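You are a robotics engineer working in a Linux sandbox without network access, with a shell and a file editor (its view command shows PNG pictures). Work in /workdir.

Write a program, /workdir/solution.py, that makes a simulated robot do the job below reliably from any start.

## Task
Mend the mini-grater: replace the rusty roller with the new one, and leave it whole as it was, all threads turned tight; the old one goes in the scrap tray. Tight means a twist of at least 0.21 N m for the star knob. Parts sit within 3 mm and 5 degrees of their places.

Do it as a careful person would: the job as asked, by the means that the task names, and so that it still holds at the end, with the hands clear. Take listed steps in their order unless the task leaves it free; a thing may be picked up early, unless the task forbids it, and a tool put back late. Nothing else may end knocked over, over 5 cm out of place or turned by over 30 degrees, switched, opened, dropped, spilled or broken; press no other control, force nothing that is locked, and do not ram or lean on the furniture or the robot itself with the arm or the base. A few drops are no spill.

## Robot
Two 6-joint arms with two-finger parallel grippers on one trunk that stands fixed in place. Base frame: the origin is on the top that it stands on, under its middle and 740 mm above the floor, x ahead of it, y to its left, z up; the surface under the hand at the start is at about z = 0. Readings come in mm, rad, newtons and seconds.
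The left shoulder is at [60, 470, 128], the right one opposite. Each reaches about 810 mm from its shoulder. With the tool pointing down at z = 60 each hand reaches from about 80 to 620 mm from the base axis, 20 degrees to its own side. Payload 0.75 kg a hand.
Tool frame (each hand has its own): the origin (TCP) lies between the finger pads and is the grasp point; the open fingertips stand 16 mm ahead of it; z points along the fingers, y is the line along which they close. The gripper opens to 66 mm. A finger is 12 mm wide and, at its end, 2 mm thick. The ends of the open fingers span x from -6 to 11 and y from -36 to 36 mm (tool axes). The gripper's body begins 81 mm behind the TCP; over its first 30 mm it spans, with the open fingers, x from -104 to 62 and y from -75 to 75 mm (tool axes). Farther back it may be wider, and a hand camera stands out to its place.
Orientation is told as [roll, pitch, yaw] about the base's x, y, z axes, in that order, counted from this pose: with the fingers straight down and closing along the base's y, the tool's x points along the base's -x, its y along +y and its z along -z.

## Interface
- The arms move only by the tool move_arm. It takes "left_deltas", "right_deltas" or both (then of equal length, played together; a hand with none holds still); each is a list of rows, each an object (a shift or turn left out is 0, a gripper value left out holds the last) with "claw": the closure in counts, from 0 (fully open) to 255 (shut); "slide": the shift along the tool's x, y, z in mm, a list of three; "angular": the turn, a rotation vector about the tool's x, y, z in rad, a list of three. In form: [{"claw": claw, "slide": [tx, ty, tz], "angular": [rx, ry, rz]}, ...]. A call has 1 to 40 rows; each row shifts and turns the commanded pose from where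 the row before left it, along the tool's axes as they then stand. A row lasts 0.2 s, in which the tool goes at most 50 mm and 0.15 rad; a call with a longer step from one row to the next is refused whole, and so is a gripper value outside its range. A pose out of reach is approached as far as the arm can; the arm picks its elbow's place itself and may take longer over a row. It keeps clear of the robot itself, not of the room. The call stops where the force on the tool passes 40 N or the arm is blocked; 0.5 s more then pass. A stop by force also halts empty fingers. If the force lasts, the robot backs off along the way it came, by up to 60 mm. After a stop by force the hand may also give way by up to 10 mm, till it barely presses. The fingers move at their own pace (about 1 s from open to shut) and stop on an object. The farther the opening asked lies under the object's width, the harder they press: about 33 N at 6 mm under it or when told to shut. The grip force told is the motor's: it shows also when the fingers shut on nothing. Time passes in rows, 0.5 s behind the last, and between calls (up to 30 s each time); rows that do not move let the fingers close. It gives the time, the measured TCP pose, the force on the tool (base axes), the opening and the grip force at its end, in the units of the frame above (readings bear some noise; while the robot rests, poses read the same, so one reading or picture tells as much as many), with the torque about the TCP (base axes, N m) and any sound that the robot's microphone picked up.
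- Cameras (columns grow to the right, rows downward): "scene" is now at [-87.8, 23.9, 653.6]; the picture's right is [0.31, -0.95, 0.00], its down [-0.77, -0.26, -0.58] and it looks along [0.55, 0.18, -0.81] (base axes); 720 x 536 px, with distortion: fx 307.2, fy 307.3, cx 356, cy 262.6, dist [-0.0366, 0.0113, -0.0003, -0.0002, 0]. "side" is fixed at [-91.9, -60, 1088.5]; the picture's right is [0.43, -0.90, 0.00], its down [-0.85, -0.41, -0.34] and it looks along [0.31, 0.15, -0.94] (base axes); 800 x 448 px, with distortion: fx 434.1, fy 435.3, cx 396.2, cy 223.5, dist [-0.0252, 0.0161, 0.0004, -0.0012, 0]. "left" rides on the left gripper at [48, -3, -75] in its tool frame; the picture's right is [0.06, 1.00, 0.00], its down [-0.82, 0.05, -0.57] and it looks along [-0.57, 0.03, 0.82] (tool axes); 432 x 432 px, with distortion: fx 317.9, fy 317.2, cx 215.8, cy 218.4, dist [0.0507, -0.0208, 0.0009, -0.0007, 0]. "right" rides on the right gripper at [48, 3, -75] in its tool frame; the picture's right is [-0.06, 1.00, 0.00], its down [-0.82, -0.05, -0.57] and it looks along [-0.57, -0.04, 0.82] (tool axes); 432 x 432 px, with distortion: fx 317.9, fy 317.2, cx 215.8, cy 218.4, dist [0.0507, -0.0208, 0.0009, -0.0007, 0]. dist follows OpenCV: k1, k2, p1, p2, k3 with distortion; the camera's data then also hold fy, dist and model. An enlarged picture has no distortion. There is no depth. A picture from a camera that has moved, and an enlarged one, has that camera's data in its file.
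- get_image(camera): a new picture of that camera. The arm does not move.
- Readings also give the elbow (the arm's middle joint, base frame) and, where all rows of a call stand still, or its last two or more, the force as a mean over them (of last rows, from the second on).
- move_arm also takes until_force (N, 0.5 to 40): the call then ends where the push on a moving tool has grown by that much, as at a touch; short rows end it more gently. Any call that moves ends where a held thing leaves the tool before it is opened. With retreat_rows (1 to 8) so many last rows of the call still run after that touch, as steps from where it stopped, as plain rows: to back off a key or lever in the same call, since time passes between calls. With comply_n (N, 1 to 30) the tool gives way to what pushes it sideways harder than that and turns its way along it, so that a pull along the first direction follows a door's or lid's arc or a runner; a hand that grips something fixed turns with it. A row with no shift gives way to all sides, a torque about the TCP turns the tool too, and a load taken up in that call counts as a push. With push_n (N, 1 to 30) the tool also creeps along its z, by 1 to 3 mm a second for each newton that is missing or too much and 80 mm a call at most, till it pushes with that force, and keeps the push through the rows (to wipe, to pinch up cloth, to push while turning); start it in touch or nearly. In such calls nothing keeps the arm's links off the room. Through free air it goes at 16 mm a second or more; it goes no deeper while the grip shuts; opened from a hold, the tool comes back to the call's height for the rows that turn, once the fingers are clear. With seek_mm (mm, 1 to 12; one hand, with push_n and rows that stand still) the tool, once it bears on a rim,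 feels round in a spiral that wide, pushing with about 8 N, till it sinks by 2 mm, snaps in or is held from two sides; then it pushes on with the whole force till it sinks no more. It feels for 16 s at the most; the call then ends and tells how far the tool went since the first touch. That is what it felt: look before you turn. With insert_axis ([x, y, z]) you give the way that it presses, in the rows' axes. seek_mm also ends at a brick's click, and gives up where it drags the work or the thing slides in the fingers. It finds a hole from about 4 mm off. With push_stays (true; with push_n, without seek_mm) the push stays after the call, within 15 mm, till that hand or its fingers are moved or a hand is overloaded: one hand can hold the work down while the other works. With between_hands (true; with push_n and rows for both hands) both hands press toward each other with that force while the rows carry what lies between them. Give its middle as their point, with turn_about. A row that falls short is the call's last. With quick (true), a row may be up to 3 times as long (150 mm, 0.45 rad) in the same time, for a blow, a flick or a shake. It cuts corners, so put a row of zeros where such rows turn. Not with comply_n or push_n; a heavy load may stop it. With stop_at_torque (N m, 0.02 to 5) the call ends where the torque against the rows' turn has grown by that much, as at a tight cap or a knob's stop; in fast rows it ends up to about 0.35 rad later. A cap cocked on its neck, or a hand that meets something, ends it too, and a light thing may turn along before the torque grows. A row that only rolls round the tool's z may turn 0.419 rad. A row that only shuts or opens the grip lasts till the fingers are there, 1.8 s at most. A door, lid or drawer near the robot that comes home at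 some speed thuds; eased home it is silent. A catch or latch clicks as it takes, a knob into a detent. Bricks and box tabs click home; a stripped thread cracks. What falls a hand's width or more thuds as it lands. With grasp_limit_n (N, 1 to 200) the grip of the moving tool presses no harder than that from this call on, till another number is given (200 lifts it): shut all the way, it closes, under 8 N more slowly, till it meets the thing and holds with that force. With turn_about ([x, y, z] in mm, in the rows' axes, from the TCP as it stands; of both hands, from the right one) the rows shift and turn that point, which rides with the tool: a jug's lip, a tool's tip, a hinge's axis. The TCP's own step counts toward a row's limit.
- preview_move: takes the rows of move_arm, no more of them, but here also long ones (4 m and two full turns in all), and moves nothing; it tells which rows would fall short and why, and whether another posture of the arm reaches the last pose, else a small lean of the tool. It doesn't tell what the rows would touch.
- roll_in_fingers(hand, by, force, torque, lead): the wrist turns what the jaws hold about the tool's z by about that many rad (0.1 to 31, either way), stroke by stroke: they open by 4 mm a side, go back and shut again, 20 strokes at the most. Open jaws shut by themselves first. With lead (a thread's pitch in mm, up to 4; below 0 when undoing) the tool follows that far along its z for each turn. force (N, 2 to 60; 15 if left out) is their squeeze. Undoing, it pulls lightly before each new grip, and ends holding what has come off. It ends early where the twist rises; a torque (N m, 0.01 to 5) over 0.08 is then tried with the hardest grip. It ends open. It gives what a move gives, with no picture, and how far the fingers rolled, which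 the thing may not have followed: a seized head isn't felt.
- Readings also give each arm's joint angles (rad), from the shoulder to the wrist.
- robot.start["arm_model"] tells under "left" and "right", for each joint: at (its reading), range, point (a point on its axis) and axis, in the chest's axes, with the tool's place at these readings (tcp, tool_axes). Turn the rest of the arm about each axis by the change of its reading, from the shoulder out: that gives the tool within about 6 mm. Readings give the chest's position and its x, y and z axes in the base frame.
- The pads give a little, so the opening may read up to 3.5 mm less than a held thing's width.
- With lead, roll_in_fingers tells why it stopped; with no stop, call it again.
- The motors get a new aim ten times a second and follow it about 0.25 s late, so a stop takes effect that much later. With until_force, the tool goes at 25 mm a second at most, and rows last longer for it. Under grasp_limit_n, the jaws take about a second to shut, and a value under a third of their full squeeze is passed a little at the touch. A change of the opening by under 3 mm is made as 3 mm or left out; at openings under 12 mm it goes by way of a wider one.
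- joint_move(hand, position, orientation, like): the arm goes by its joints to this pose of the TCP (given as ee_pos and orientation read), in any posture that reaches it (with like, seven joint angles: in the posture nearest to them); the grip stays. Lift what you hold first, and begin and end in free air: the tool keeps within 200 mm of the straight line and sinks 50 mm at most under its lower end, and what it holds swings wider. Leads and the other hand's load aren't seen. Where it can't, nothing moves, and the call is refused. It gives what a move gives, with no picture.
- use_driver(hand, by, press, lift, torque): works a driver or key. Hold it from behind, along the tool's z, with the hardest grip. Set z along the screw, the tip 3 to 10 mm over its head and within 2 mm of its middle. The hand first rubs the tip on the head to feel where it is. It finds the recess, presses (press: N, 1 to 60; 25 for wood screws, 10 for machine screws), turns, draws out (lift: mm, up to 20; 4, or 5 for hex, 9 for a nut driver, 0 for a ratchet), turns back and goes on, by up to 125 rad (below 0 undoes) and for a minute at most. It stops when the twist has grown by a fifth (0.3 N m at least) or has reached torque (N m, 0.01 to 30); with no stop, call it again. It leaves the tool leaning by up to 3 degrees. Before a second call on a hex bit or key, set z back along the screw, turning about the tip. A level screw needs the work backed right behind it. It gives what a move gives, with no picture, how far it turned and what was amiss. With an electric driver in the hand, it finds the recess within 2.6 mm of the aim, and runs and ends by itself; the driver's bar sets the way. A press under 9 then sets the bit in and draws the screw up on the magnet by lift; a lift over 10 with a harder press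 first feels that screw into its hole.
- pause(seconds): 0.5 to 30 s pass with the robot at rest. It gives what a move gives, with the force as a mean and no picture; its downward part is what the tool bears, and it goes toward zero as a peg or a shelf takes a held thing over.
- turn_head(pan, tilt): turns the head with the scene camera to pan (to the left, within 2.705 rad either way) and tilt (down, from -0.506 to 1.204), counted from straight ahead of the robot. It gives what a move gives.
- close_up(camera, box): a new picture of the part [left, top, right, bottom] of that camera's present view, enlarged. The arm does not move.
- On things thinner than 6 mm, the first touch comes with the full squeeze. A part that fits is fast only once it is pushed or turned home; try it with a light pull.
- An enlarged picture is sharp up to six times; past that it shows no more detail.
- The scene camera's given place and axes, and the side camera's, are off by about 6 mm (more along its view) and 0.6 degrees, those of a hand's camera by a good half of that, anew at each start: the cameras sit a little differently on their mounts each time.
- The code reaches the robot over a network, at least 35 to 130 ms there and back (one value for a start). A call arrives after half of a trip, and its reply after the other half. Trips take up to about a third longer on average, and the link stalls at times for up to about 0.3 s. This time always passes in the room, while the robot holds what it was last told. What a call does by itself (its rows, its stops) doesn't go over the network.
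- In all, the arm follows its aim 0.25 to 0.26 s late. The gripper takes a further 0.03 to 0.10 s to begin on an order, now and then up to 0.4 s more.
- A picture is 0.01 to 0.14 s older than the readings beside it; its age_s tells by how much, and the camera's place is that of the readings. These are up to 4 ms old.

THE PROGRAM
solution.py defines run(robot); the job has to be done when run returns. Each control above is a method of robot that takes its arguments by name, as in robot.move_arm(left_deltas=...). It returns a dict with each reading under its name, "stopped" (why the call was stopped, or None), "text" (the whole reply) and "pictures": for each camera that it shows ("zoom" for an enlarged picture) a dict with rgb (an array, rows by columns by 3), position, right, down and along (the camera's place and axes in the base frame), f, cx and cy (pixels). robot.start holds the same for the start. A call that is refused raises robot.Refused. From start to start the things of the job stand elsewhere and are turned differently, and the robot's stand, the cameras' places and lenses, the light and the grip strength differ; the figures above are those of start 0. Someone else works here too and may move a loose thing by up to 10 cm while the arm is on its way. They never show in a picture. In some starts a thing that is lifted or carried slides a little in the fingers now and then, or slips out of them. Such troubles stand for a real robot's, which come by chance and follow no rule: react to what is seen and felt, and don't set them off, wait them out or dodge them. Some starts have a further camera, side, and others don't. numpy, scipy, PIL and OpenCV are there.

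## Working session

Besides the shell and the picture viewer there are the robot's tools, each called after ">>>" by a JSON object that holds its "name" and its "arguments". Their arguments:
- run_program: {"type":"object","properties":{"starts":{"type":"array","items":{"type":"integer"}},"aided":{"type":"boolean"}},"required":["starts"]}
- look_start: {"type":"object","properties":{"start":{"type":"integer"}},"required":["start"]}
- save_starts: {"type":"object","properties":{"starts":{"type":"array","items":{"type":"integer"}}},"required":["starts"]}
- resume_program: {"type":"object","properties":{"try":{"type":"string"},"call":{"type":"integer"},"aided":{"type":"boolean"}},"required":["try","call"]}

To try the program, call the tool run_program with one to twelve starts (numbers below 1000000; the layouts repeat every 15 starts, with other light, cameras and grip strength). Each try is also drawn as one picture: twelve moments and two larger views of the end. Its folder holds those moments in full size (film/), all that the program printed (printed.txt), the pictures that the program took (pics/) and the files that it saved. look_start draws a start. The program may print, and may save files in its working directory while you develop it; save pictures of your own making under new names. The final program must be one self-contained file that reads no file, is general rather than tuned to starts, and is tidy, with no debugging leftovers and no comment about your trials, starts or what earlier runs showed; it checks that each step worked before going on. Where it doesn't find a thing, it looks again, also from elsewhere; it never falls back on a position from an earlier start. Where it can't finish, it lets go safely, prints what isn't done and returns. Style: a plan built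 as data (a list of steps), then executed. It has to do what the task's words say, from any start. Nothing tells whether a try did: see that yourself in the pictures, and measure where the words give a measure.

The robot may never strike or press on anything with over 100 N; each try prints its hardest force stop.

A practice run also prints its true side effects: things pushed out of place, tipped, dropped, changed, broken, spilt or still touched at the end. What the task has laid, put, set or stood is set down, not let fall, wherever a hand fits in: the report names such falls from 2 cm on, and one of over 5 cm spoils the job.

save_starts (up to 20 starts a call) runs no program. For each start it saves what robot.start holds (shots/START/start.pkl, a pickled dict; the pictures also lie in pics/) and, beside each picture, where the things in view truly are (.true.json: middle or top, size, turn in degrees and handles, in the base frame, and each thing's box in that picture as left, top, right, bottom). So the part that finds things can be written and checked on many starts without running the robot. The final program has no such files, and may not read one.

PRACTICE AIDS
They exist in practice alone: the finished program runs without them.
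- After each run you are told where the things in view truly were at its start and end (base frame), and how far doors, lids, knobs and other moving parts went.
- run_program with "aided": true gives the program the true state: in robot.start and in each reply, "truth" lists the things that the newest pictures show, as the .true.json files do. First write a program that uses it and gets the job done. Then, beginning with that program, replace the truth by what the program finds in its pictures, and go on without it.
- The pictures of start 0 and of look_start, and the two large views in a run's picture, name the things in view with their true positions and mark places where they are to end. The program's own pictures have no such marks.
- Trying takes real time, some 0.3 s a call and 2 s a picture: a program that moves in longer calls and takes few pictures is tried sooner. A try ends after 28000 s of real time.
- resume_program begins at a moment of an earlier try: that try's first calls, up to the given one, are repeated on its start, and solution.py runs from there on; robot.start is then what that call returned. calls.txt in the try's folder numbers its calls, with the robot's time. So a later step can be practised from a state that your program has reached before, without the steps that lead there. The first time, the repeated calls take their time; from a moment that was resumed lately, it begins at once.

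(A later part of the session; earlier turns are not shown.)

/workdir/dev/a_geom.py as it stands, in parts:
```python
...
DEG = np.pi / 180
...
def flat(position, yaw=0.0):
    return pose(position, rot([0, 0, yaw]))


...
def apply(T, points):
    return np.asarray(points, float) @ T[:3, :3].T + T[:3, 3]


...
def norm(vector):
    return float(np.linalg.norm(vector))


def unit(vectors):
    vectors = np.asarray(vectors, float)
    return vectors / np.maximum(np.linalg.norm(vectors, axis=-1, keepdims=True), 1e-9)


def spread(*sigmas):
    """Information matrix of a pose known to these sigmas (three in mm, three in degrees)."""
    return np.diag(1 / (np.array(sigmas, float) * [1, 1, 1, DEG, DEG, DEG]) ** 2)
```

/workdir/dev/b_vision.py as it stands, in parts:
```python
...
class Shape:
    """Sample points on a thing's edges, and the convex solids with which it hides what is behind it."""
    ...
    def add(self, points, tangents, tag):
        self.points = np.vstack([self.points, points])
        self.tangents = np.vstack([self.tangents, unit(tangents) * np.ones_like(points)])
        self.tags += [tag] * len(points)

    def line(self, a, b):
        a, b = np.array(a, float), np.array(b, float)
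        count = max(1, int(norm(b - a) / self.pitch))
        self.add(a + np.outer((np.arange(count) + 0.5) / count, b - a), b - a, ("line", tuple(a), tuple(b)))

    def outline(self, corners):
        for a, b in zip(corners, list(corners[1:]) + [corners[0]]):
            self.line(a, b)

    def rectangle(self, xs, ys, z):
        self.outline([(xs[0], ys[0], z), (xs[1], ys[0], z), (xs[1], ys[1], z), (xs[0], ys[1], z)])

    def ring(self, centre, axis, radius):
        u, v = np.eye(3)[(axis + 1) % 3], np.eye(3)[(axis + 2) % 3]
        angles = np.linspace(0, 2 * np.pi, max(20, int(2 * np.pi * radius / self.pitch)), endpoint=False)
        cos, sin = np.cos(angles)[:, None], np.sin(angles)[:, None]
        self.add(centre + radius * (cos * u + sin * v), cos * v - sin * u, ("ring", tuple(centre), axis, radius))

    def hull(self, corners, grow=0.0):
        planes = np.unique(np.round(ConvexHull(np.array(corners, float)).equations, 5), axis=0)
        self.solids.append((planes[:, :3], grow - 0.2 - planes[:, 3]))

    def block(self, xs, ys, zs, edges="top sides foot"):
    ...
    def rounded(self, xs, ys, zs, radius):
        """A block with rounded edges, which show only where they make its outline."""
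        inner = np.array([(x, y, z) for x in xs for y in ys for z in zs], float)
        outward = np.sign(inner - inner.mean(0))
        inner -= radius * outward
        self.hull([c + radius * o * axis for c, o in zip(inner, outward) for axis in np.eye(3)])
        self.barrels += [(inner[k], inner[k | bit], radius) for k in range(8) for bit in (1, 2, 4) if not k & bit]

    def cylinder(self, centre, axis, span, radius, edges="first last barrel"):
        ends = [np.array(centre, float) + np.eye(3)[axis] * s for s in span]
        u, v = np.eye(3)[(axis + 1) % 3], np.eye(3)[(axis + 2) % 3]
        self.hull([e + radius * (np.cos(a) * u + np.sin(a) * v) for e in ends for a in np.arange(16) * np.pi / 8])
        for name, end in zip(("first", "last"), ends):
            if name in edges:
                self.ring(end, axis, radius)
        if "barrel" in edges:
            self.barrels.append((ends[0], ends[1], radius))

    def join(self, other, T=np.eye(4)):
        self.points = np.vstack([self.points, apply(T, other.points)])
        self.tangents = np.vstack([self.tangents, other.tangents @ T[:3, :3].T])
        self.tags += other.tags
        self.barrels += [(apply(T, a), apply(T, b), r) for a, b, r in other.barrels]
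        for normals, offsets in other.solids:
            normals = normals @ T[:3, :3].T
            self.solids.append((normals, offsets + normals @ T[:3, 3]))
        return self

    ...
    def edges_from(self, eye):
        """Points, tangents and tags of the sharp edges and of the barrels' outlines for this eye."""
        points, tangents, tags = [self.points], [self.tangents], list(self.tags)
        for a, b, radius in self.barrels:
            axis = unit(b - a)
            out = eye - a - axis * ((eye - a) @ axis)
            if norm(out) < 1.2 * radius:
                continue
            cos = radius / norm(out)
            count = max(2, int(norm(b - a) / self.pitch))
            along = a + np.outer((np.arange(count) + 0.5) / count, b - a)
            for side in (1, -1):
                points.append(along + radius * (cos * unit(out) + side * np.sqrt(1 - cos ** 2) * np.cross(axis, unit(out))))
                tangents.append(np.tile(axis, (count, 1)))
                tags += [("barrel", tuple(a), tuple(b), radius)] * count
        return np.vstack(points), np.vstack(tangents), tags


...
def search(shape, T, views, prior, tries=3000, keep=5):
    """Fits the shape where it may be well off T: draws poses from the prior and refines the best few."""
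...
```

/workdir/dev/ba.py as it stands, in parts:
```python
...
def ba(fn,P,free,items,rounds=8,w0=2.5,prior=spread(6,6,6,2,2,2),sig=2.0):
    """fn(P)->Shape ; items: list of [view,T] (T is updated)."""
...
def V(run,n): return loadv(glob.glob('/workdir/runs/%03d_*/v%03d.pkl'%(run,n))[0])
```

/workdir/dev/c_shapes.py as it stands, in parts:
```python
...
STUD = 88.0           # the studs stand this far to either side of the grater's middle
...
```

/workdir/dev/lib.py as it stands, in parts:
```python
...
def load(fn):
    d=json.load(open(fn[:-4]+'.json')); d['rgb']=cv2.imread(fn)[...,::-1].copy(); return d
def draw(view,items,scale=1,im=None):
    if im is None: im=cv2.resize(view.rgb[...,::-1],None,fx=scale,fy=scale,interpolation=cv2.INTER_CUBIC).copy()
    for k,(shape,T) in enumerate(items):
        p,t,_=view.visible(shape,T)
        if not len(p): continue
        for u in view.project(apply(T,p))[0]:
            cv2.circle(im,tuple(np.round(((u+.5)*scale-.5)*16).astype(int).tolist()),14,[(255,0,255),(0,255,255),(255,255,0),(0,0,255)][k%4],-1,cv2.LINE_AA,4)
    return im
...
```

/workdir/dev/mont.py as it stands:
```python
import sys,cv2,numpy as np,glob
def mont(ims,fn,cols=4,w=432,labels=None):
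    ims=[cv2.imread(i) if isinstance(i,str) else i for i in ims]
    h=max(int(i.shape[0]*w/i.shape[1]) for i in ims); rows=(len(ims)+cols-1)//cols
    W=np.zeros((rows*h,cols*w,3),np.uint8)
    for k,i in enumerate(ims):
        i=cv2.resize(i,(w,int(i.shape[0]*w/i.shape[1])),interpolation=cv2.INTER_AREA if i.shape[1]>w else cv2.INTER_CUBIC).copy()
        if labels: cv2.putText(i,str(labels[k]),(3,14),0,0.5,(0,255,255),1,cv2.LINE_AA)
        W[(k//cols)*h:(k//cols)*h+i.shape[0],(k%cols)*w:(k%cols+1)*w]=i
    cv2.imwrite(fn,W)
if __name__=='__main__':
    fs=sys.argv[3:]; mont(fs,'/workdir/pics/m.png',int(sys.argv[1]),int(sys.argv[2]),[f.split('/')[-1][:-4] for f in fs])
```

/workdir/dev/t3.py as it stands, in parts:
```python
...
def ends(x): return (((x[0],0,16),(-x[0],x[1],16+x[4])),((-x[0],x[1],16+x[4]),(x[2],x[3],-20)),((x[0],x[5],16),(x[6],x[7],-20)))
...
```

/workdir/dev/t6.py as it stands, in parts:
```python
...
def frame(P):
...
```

View /workdir/pics/m.png

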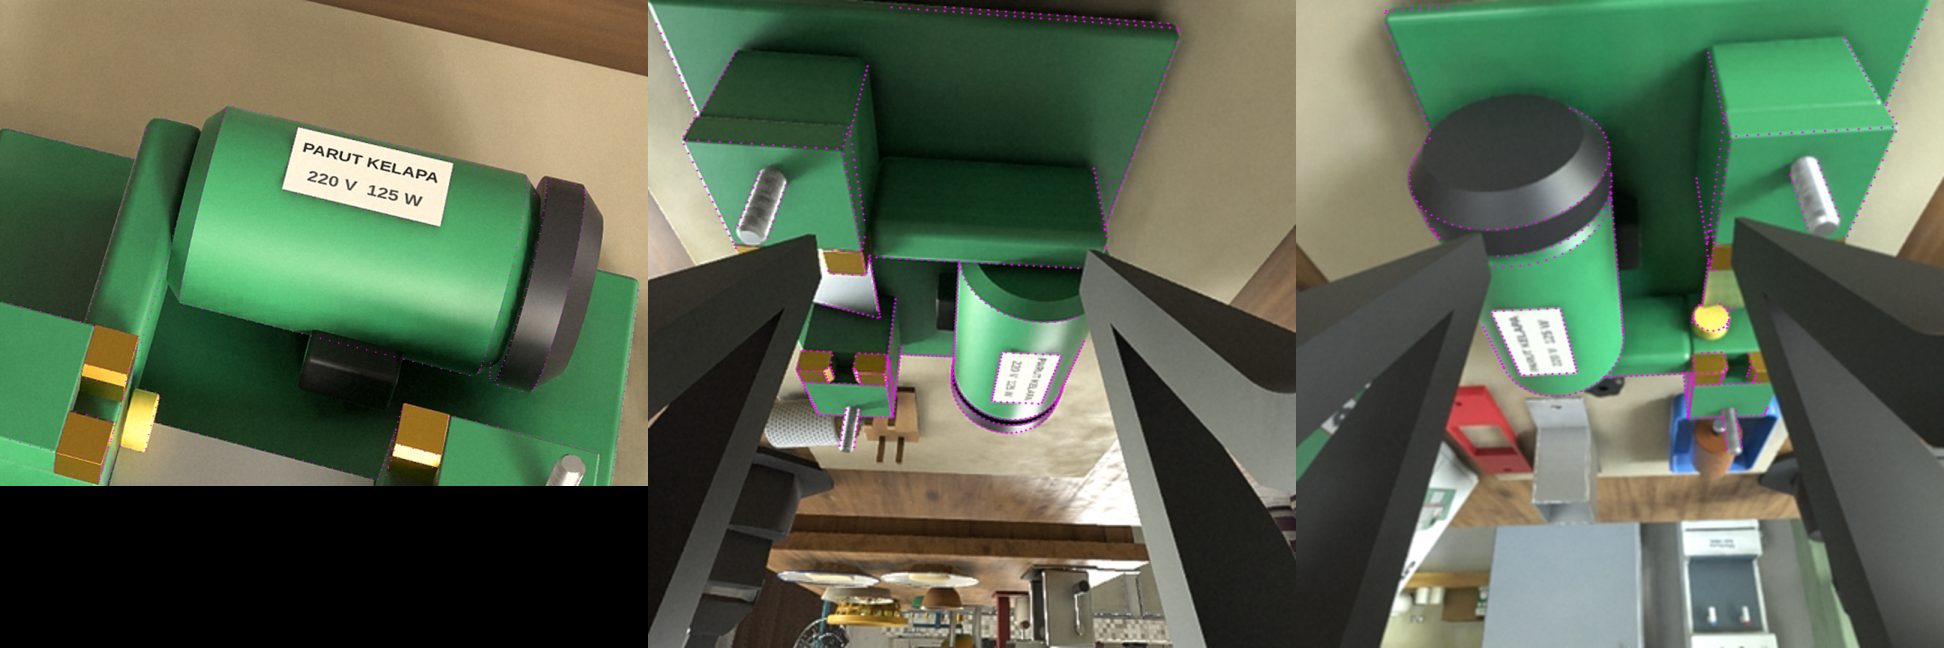

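```bash
cd /workdir; python3 - <<'EOF'
s=open('dev/b_vision.py').read()
s=s.replace('''        self.hull([c + radius * o * axis for c, o in zip(inner, outward) for axis in np.eye(3)])
        self.barrels += [(inner[k], inner[k | bit], radius) for k in range(8) for bit in (1, 2, 4) if not k & bit]
''','''        self.hull(inner + 0.6 * radius * outward)
        for a, b in [(k, k | bit) for k in range(8) for bit in (1, 2, 4) if not k & bit]:
            self.barrels.append((inner[a], inner[b], radius, unit(outward[a] + outward[b])))
''')
s=s.replace("self.barrels.append((ends[0], ends[1], radius))","self.barrels.append((ends[0], ends[1], radius, np.zeros(3)))")
s=s.replace("self.barrels += [(apply(T, a), apply(T, b), r) for a, b, r in other.barrels]","self.barrels += [(apply(T, a), apply(T, b), radius, T[:3, :3] @ facing) for a, b, radius, facing in other.barrels]")
s=s.replace("for a, b, radius in self.barrels:","for a, b, radius, facing in self.barrels:")
s=s.replace('''                points.append(along + radius * (cos * unit(out) + side * np.sqrt(1 - cos ** 2) * np.cross(axis, unit(out))))
''','''                normal = cos * unit(out) + side * np.sqrt(1 - cos ** 2) * np.cross(axis, unit(out))
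                if normal @ facing < 0.7 * norm(facing):
                    continue
                points.append(along + radius * normal)
''')
open('dev/b_vision.py','w').write(s)
EOF
cat > dev/t8.py <<'EOF'
__name__='x'; exec(open('/workdir/dev/t6.py').read())
G=flat([265,20,0]); FR=frame(pickle.load(open('/tmp/pf2.pkl','rb'))[0])
def g(P): globals().update({'_'+k:v for k,v in P.items()})
PC=dict(x=28,y=102,h=10,wx=24,wy=41,hr=4.7)
def clamp(P):
    g(P); s=Shape(2.5)
    for k in (1,-1):
        s.block((-_x,_x),sorted((k*_wy,k*_y)),(0,_h),""); s.block(sorted((k*_wx,k*_x)),(-_wy-1,_wy+1),(0,_h),""); s.ring((0,k*STUD,_h),2,_hr)
    for z in (0,_h): s.rectangle((-_x,_x),(-_y,_y),z); s.rectangle((-_wx,_wx),(-_wy,_wy),z)
    for j in (1,-1):
        for k in (1,-1): s.line((j*_x,k*_y,0),(j*_x,k*_y,_h))
    return s
PH=dict(x=26,y=102,t=2,bx=26,by=42,top=74.5,ix=24,iy=40,hr=4.7,foot=0)
def hopper(P):
    g(P); s=Shape(2.5)
    for k in (1,-1):
        s.block((-_x,_x),sorted((k*_by,k*_y)),(0,_t),""); s.ring((0,k*STUD,_t),2,_hr)
        s.block(sorted((k*_ix,k*_bx)),(-_by,_by),(0,_top),""); s.block((-_bx,_bx),sorted((k*_iy,k*_by)),(0,_top),"")
        for a,b in zip([(-_x,_by),(-_x,_y),(_x,_y)],[(-_x,_y),(_x,_y),(_x,_by)]): s.line((a[0],k*a[1],_t),(b[0],k*b[1],_t))
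        for j in (1,-1): s.line((j*_bx,k*_by,_t),(j*_bx,k*_by,_top))
    s.rectangle((-_bx,_bx),(-_by,_by),_top); s.rectangle((-_ix,_ix),(-_iy,_iy),_top); s.rectangle((-_ix,_ix),(-_iy,_iy),_foot)
    return s
PR=dict(r=20.7,y0=-39,y1=27,gr=16.5,g0=29,g1=39,sr=6,L=53,er=19.5,e0=-40,e1=28.5)
def roller(P):
    g(P); s=Shape(2)
    s.cylinder((0,0,0),1,(_y0,_y1),_r); s.cylinder((0,0,0),1,(_g0,_g1),_gr,"last"); s.cylinder((0,0,0),1,(-_L,_L),_sr)
    return s
PK=dict(r=15.3,a=1.2,b=0.0,z0=9,z1=21,hr=4.3,hub=9)
def knob(P):
    g(P); s=Shape(1.2); th=np.arange(72)*np.pi/36
    def rim(th,z): r=_r+_a*np.cos(6*th)+_b*np.cos(12*th); return np.c_[r*np.cos(th),r*np.sin(th),np.full(len(th),z)]
    for z in (_z0,_z1): s.add(rim(th,z),rim(th+.01,z)-rim(th-.01,z),('star',z))
    s.outline([(_hr*np.cos(a),_hr*np.sin(a),_z1) for a in np.arange(6)*np.pi/3])
    s.cylinder((0,0,0),2,(_z0,_z1),_r-_a,""); s.cylinder((0,0,0),2,(0,_z0),_hub,"first")
    for a in np.arange(3)*np.pi/3: s.hull([(j*(_r+_a-.5)*np.cos(a+d),j*(_r+_a-.5)*np.sin(a+d),z) for j in (1,-1) for d in (-.15,.15) for z in (_z0,_z1)])
    return s
PT=dict(x=45,y=75,c=10,w=3,z=25)
def tray(P):
    g(P); s=Shape(3)
    for d in (0,_w):
        pts=[(j*(_x-_c)+(_c-d)*np.cos(a),k*(_y-_c)+(_c-d)*np.sin(a),_z) for q,(j,k) in enumerate([(1,1),(-1,1),(-1,-1),(1,-1)]) for a in (q+np.linspace(0,1,4))*np.pi/2]
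        s.outline(pts)
    return s
def go(name,fn,P,fixed,L,prior=spread(3,3,3,1,1,1),w0=3,sc=2):
    S=fn(P); items=[]
    for r,n,T,scr in L:
        v=V(r,n)
        if T is None: T=v.d['pose']@HELD[name]
        v.screens=v.screens+scr
        items.append([v,search(S,T,[v],prior if 'h' in v.d else spread(6,6,6,1,1,1)).T])
    P=ba(fn,P,[k for k in P if k not in fixed],items,8,w0); S=fn(P)
    return [draw(v,[(S,T)],sc) for v,T in items],P,items
on=[(FR,G)]; RO=(roller(PR),G@flat([0,0,74]))
HELD={}
which=sys.argv[1]
if which=='clamp':
    C=G@flat([0,0,81]); C2=flat([475,293,12])
    ims,P,it=go('c',clamp,PC,['y'],[(16,n,C,on+[RO]) for n in range(41,54)]+[(18,n,C,on+[RO]) for n in (1,2,3,4)]+[(18,9,C2,[]),(19,19,C2,[]),(19,20,C2,[]),(19,16,C2,[])]); pick=(0,2,15,17,18,12)
if which=='hopper':
    C=G@flat([0,0,91]); C2=flat([395,321,12])
    ims,P,it=go('h',hopper,PH,['y'],[(16,n,C,on) for n in (29,30,32,33,34,35)]+[(16,n,C2,[]) for n in (38,39,40)]+[(19,n,C2,[]) for n in (3,4,16,17,18,19)]); pick=(0,3,7,10,11,14)
if which=='roller':
    C2=flat([250,286,37]); C3=flat([204,-208,33],-73*DEG)
    ims,P,it=go('r',roller,PR,['L'],[(18,n,RO[1],on) for n in (10,11,12,16,17,18,22,23,24)]+[(19,n,C2,[]) for n in (5,21,22,23,24)]+[(19,n,C3,[]) for n in (6,29,30,31,32,33,34)]); pick=(0,7,9,10,12,14,17,18)
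if which=='knob':
    C2=flat([346,165,12],-17*DEG+float(sys.argv[2])*DEG); C3=flat([347,-126,12],-20*DEG+float(sys.argv[2])*DEG)
    ims,P,it=go('k',knob,PK,['z1'],[(19,n,C2,[]) for n in (1,3,13,14,15)]+[(16,n,C2,[]) for n in (27,28)]+[(16,n,C3,[]) for n in (13,14)],spread(3,3,2,.5,.5,3)); pick=(1,2,3,4,5,7)
if which=='tray':
    C2=flat([245,290,12])
    ims,P,it=go('t',tray,PT,['z'],[(19,n,C2,[]) for n in (5,21,22,23,24)]+[(18,29,C2,[])]); pick=range(6)
mont([ims[k] for k in pick],'/workdir/pics/m_%s.png'%which,3 if len(pick)==6 else 4,600 if len(pick)==6 else 480)
EOF
export OMP_NUM_THREADS=1; (python3 dev/t8.py clamp; python3 dev/t8.py roller) > /tmp/o1 2>&1 & python3 dev/t8.py hopper; python3 dev/t8.py knob 0;  python3 dev/t8.py knob 30; python3 dev/t8.py tray; wait; cat /tmp/o1
```

```text
x=25.99(0.04) t=1.99(0.94) bx=25.88(0.03) by=42.30(0.04) top=74.91(0.93) ix=23.25(0.03) iy=39.83(0.04) hr=4.47(0.07) foot=-0.13(0.94)
scores [0.95 0.96 0.86 0.88 0.85 0.76 0.95 0.96 0.97 0.91 0.89 0.88 0.83 0.91 0.91]
r=16.01(0.10) a=1.08(0.03) b=0.00(0.02) z0=7.65(0.13) hr=4.95(0.05) hub=9.48(0.21)
scores [0.38 0.26 0.95 0.9  0.93 0.82 0.92 0.88 0.89]
r=15.29(0.09) a=1.03(0.02) b=-0.00(0.02) z0=8.35(0.12) hr=4.74(0.05) hub=8.11(0.21)
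scores [0.75 0.8  0.95 0.88 0.91 0.82 0.91 0.89 0.9 ]
x=44.24(0.32) y=72.97(0.51) c=10.15(0.31) w=0.05(0.05)
scores [0.98 0.77 0.98 0.97 0.97 0.95]
x=27.93(0.03) h=9.40(0.07) wx=23.49(0.03) wy=40.00(0.04) hr=4.33(0.05)
scores [0.96 0.95 0.98 0.86 0.99 0.98 0.88 0.85 0.94 0.87 0.97 0.94 0.92 0.95 0.98 0.98 0.96 0.99 0.95 0.92 0.92]
r=21.26(0.03) y0=-37.38(0.08) y1=28.65(0.08) gr=15.99(0.08) g0=29.00(2.00) g1=38.99(0.08) sr=5.80(0.04) er=19.50(2.00) e0=-40.00(2.00) e1=28.50(2.00)
scores [0.79 0.83 0.89 0.86 0.78 0.86 0.73 0.77 0.73 0.89 0.87 0.89 0.93 0.85 0.86 0.93 0.86 0.77 0.8  0.79 0.95]
```

View /workdir/pics/m_hopper.png

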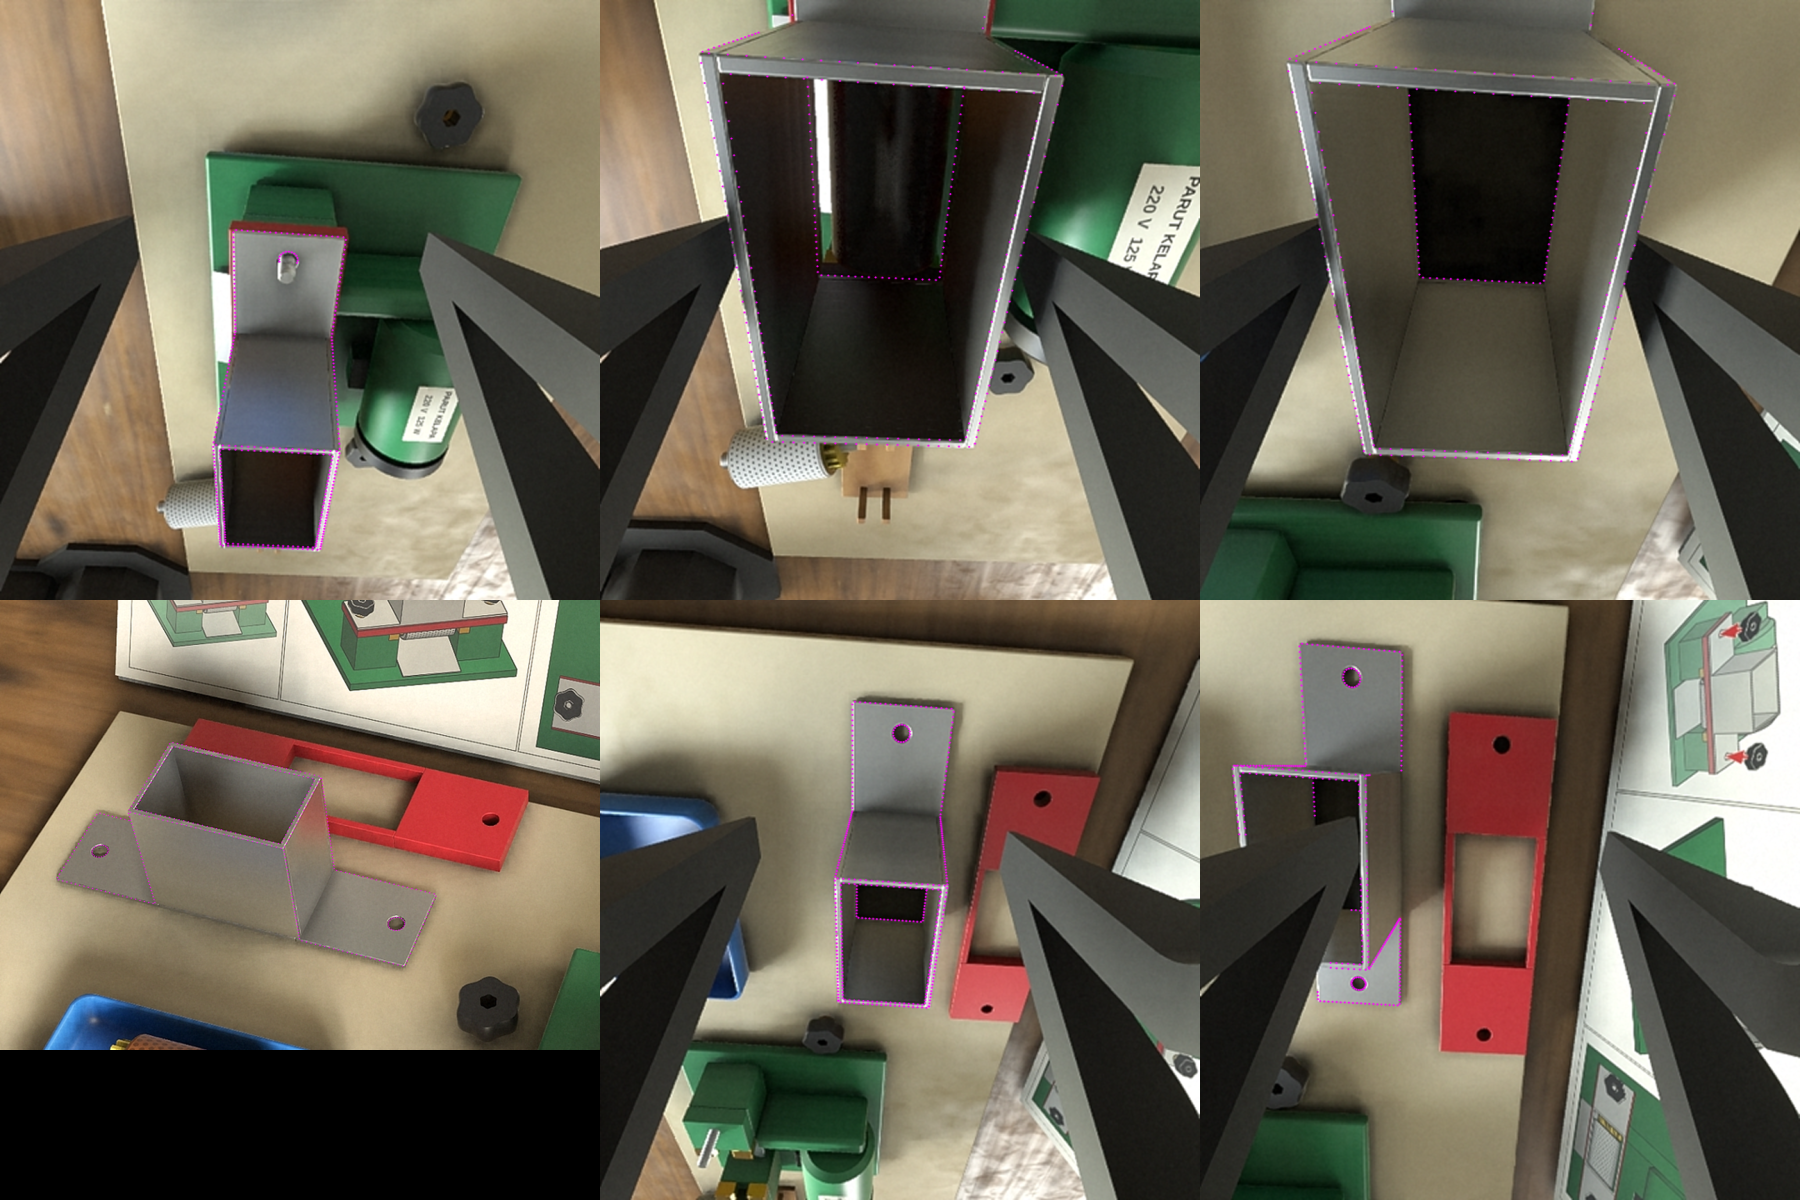

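View /workdir/pics/m_roller.png

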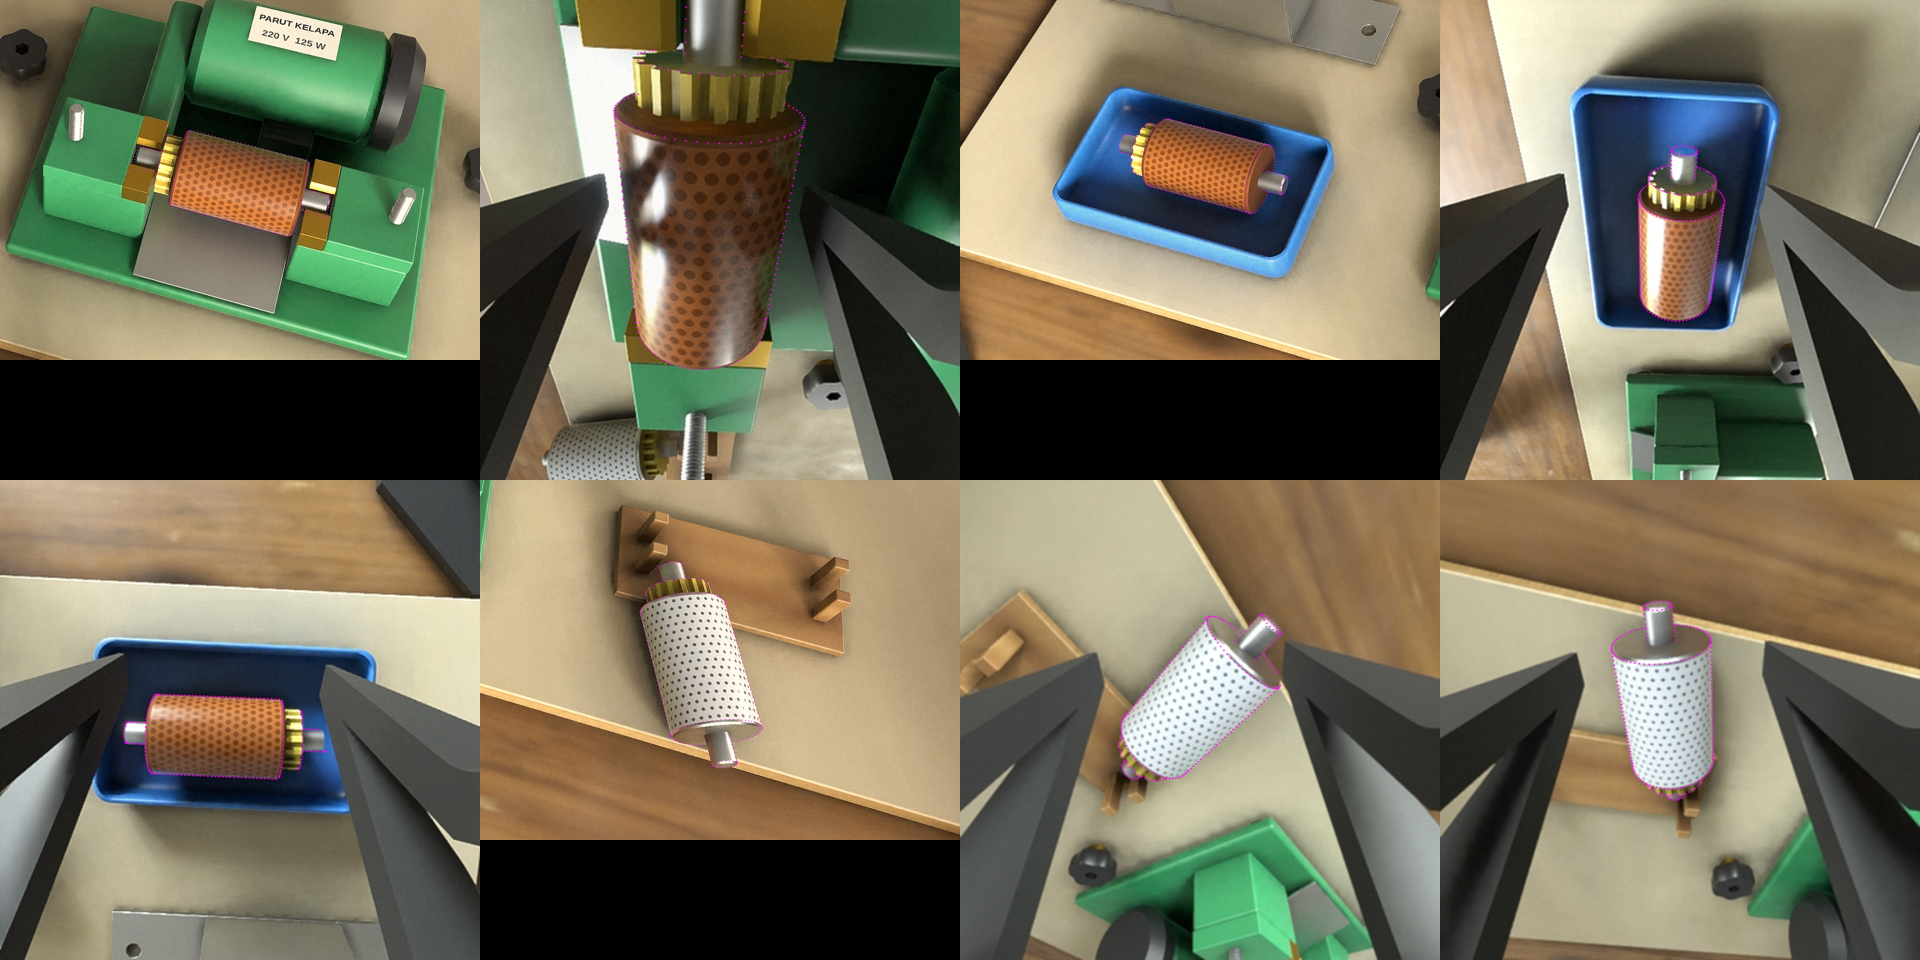

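```bash
cd /workdir; python3 dev/mont.py 1 1500 pics/m_knob.png pics/m_tray.png
```

```text
(no output)
```

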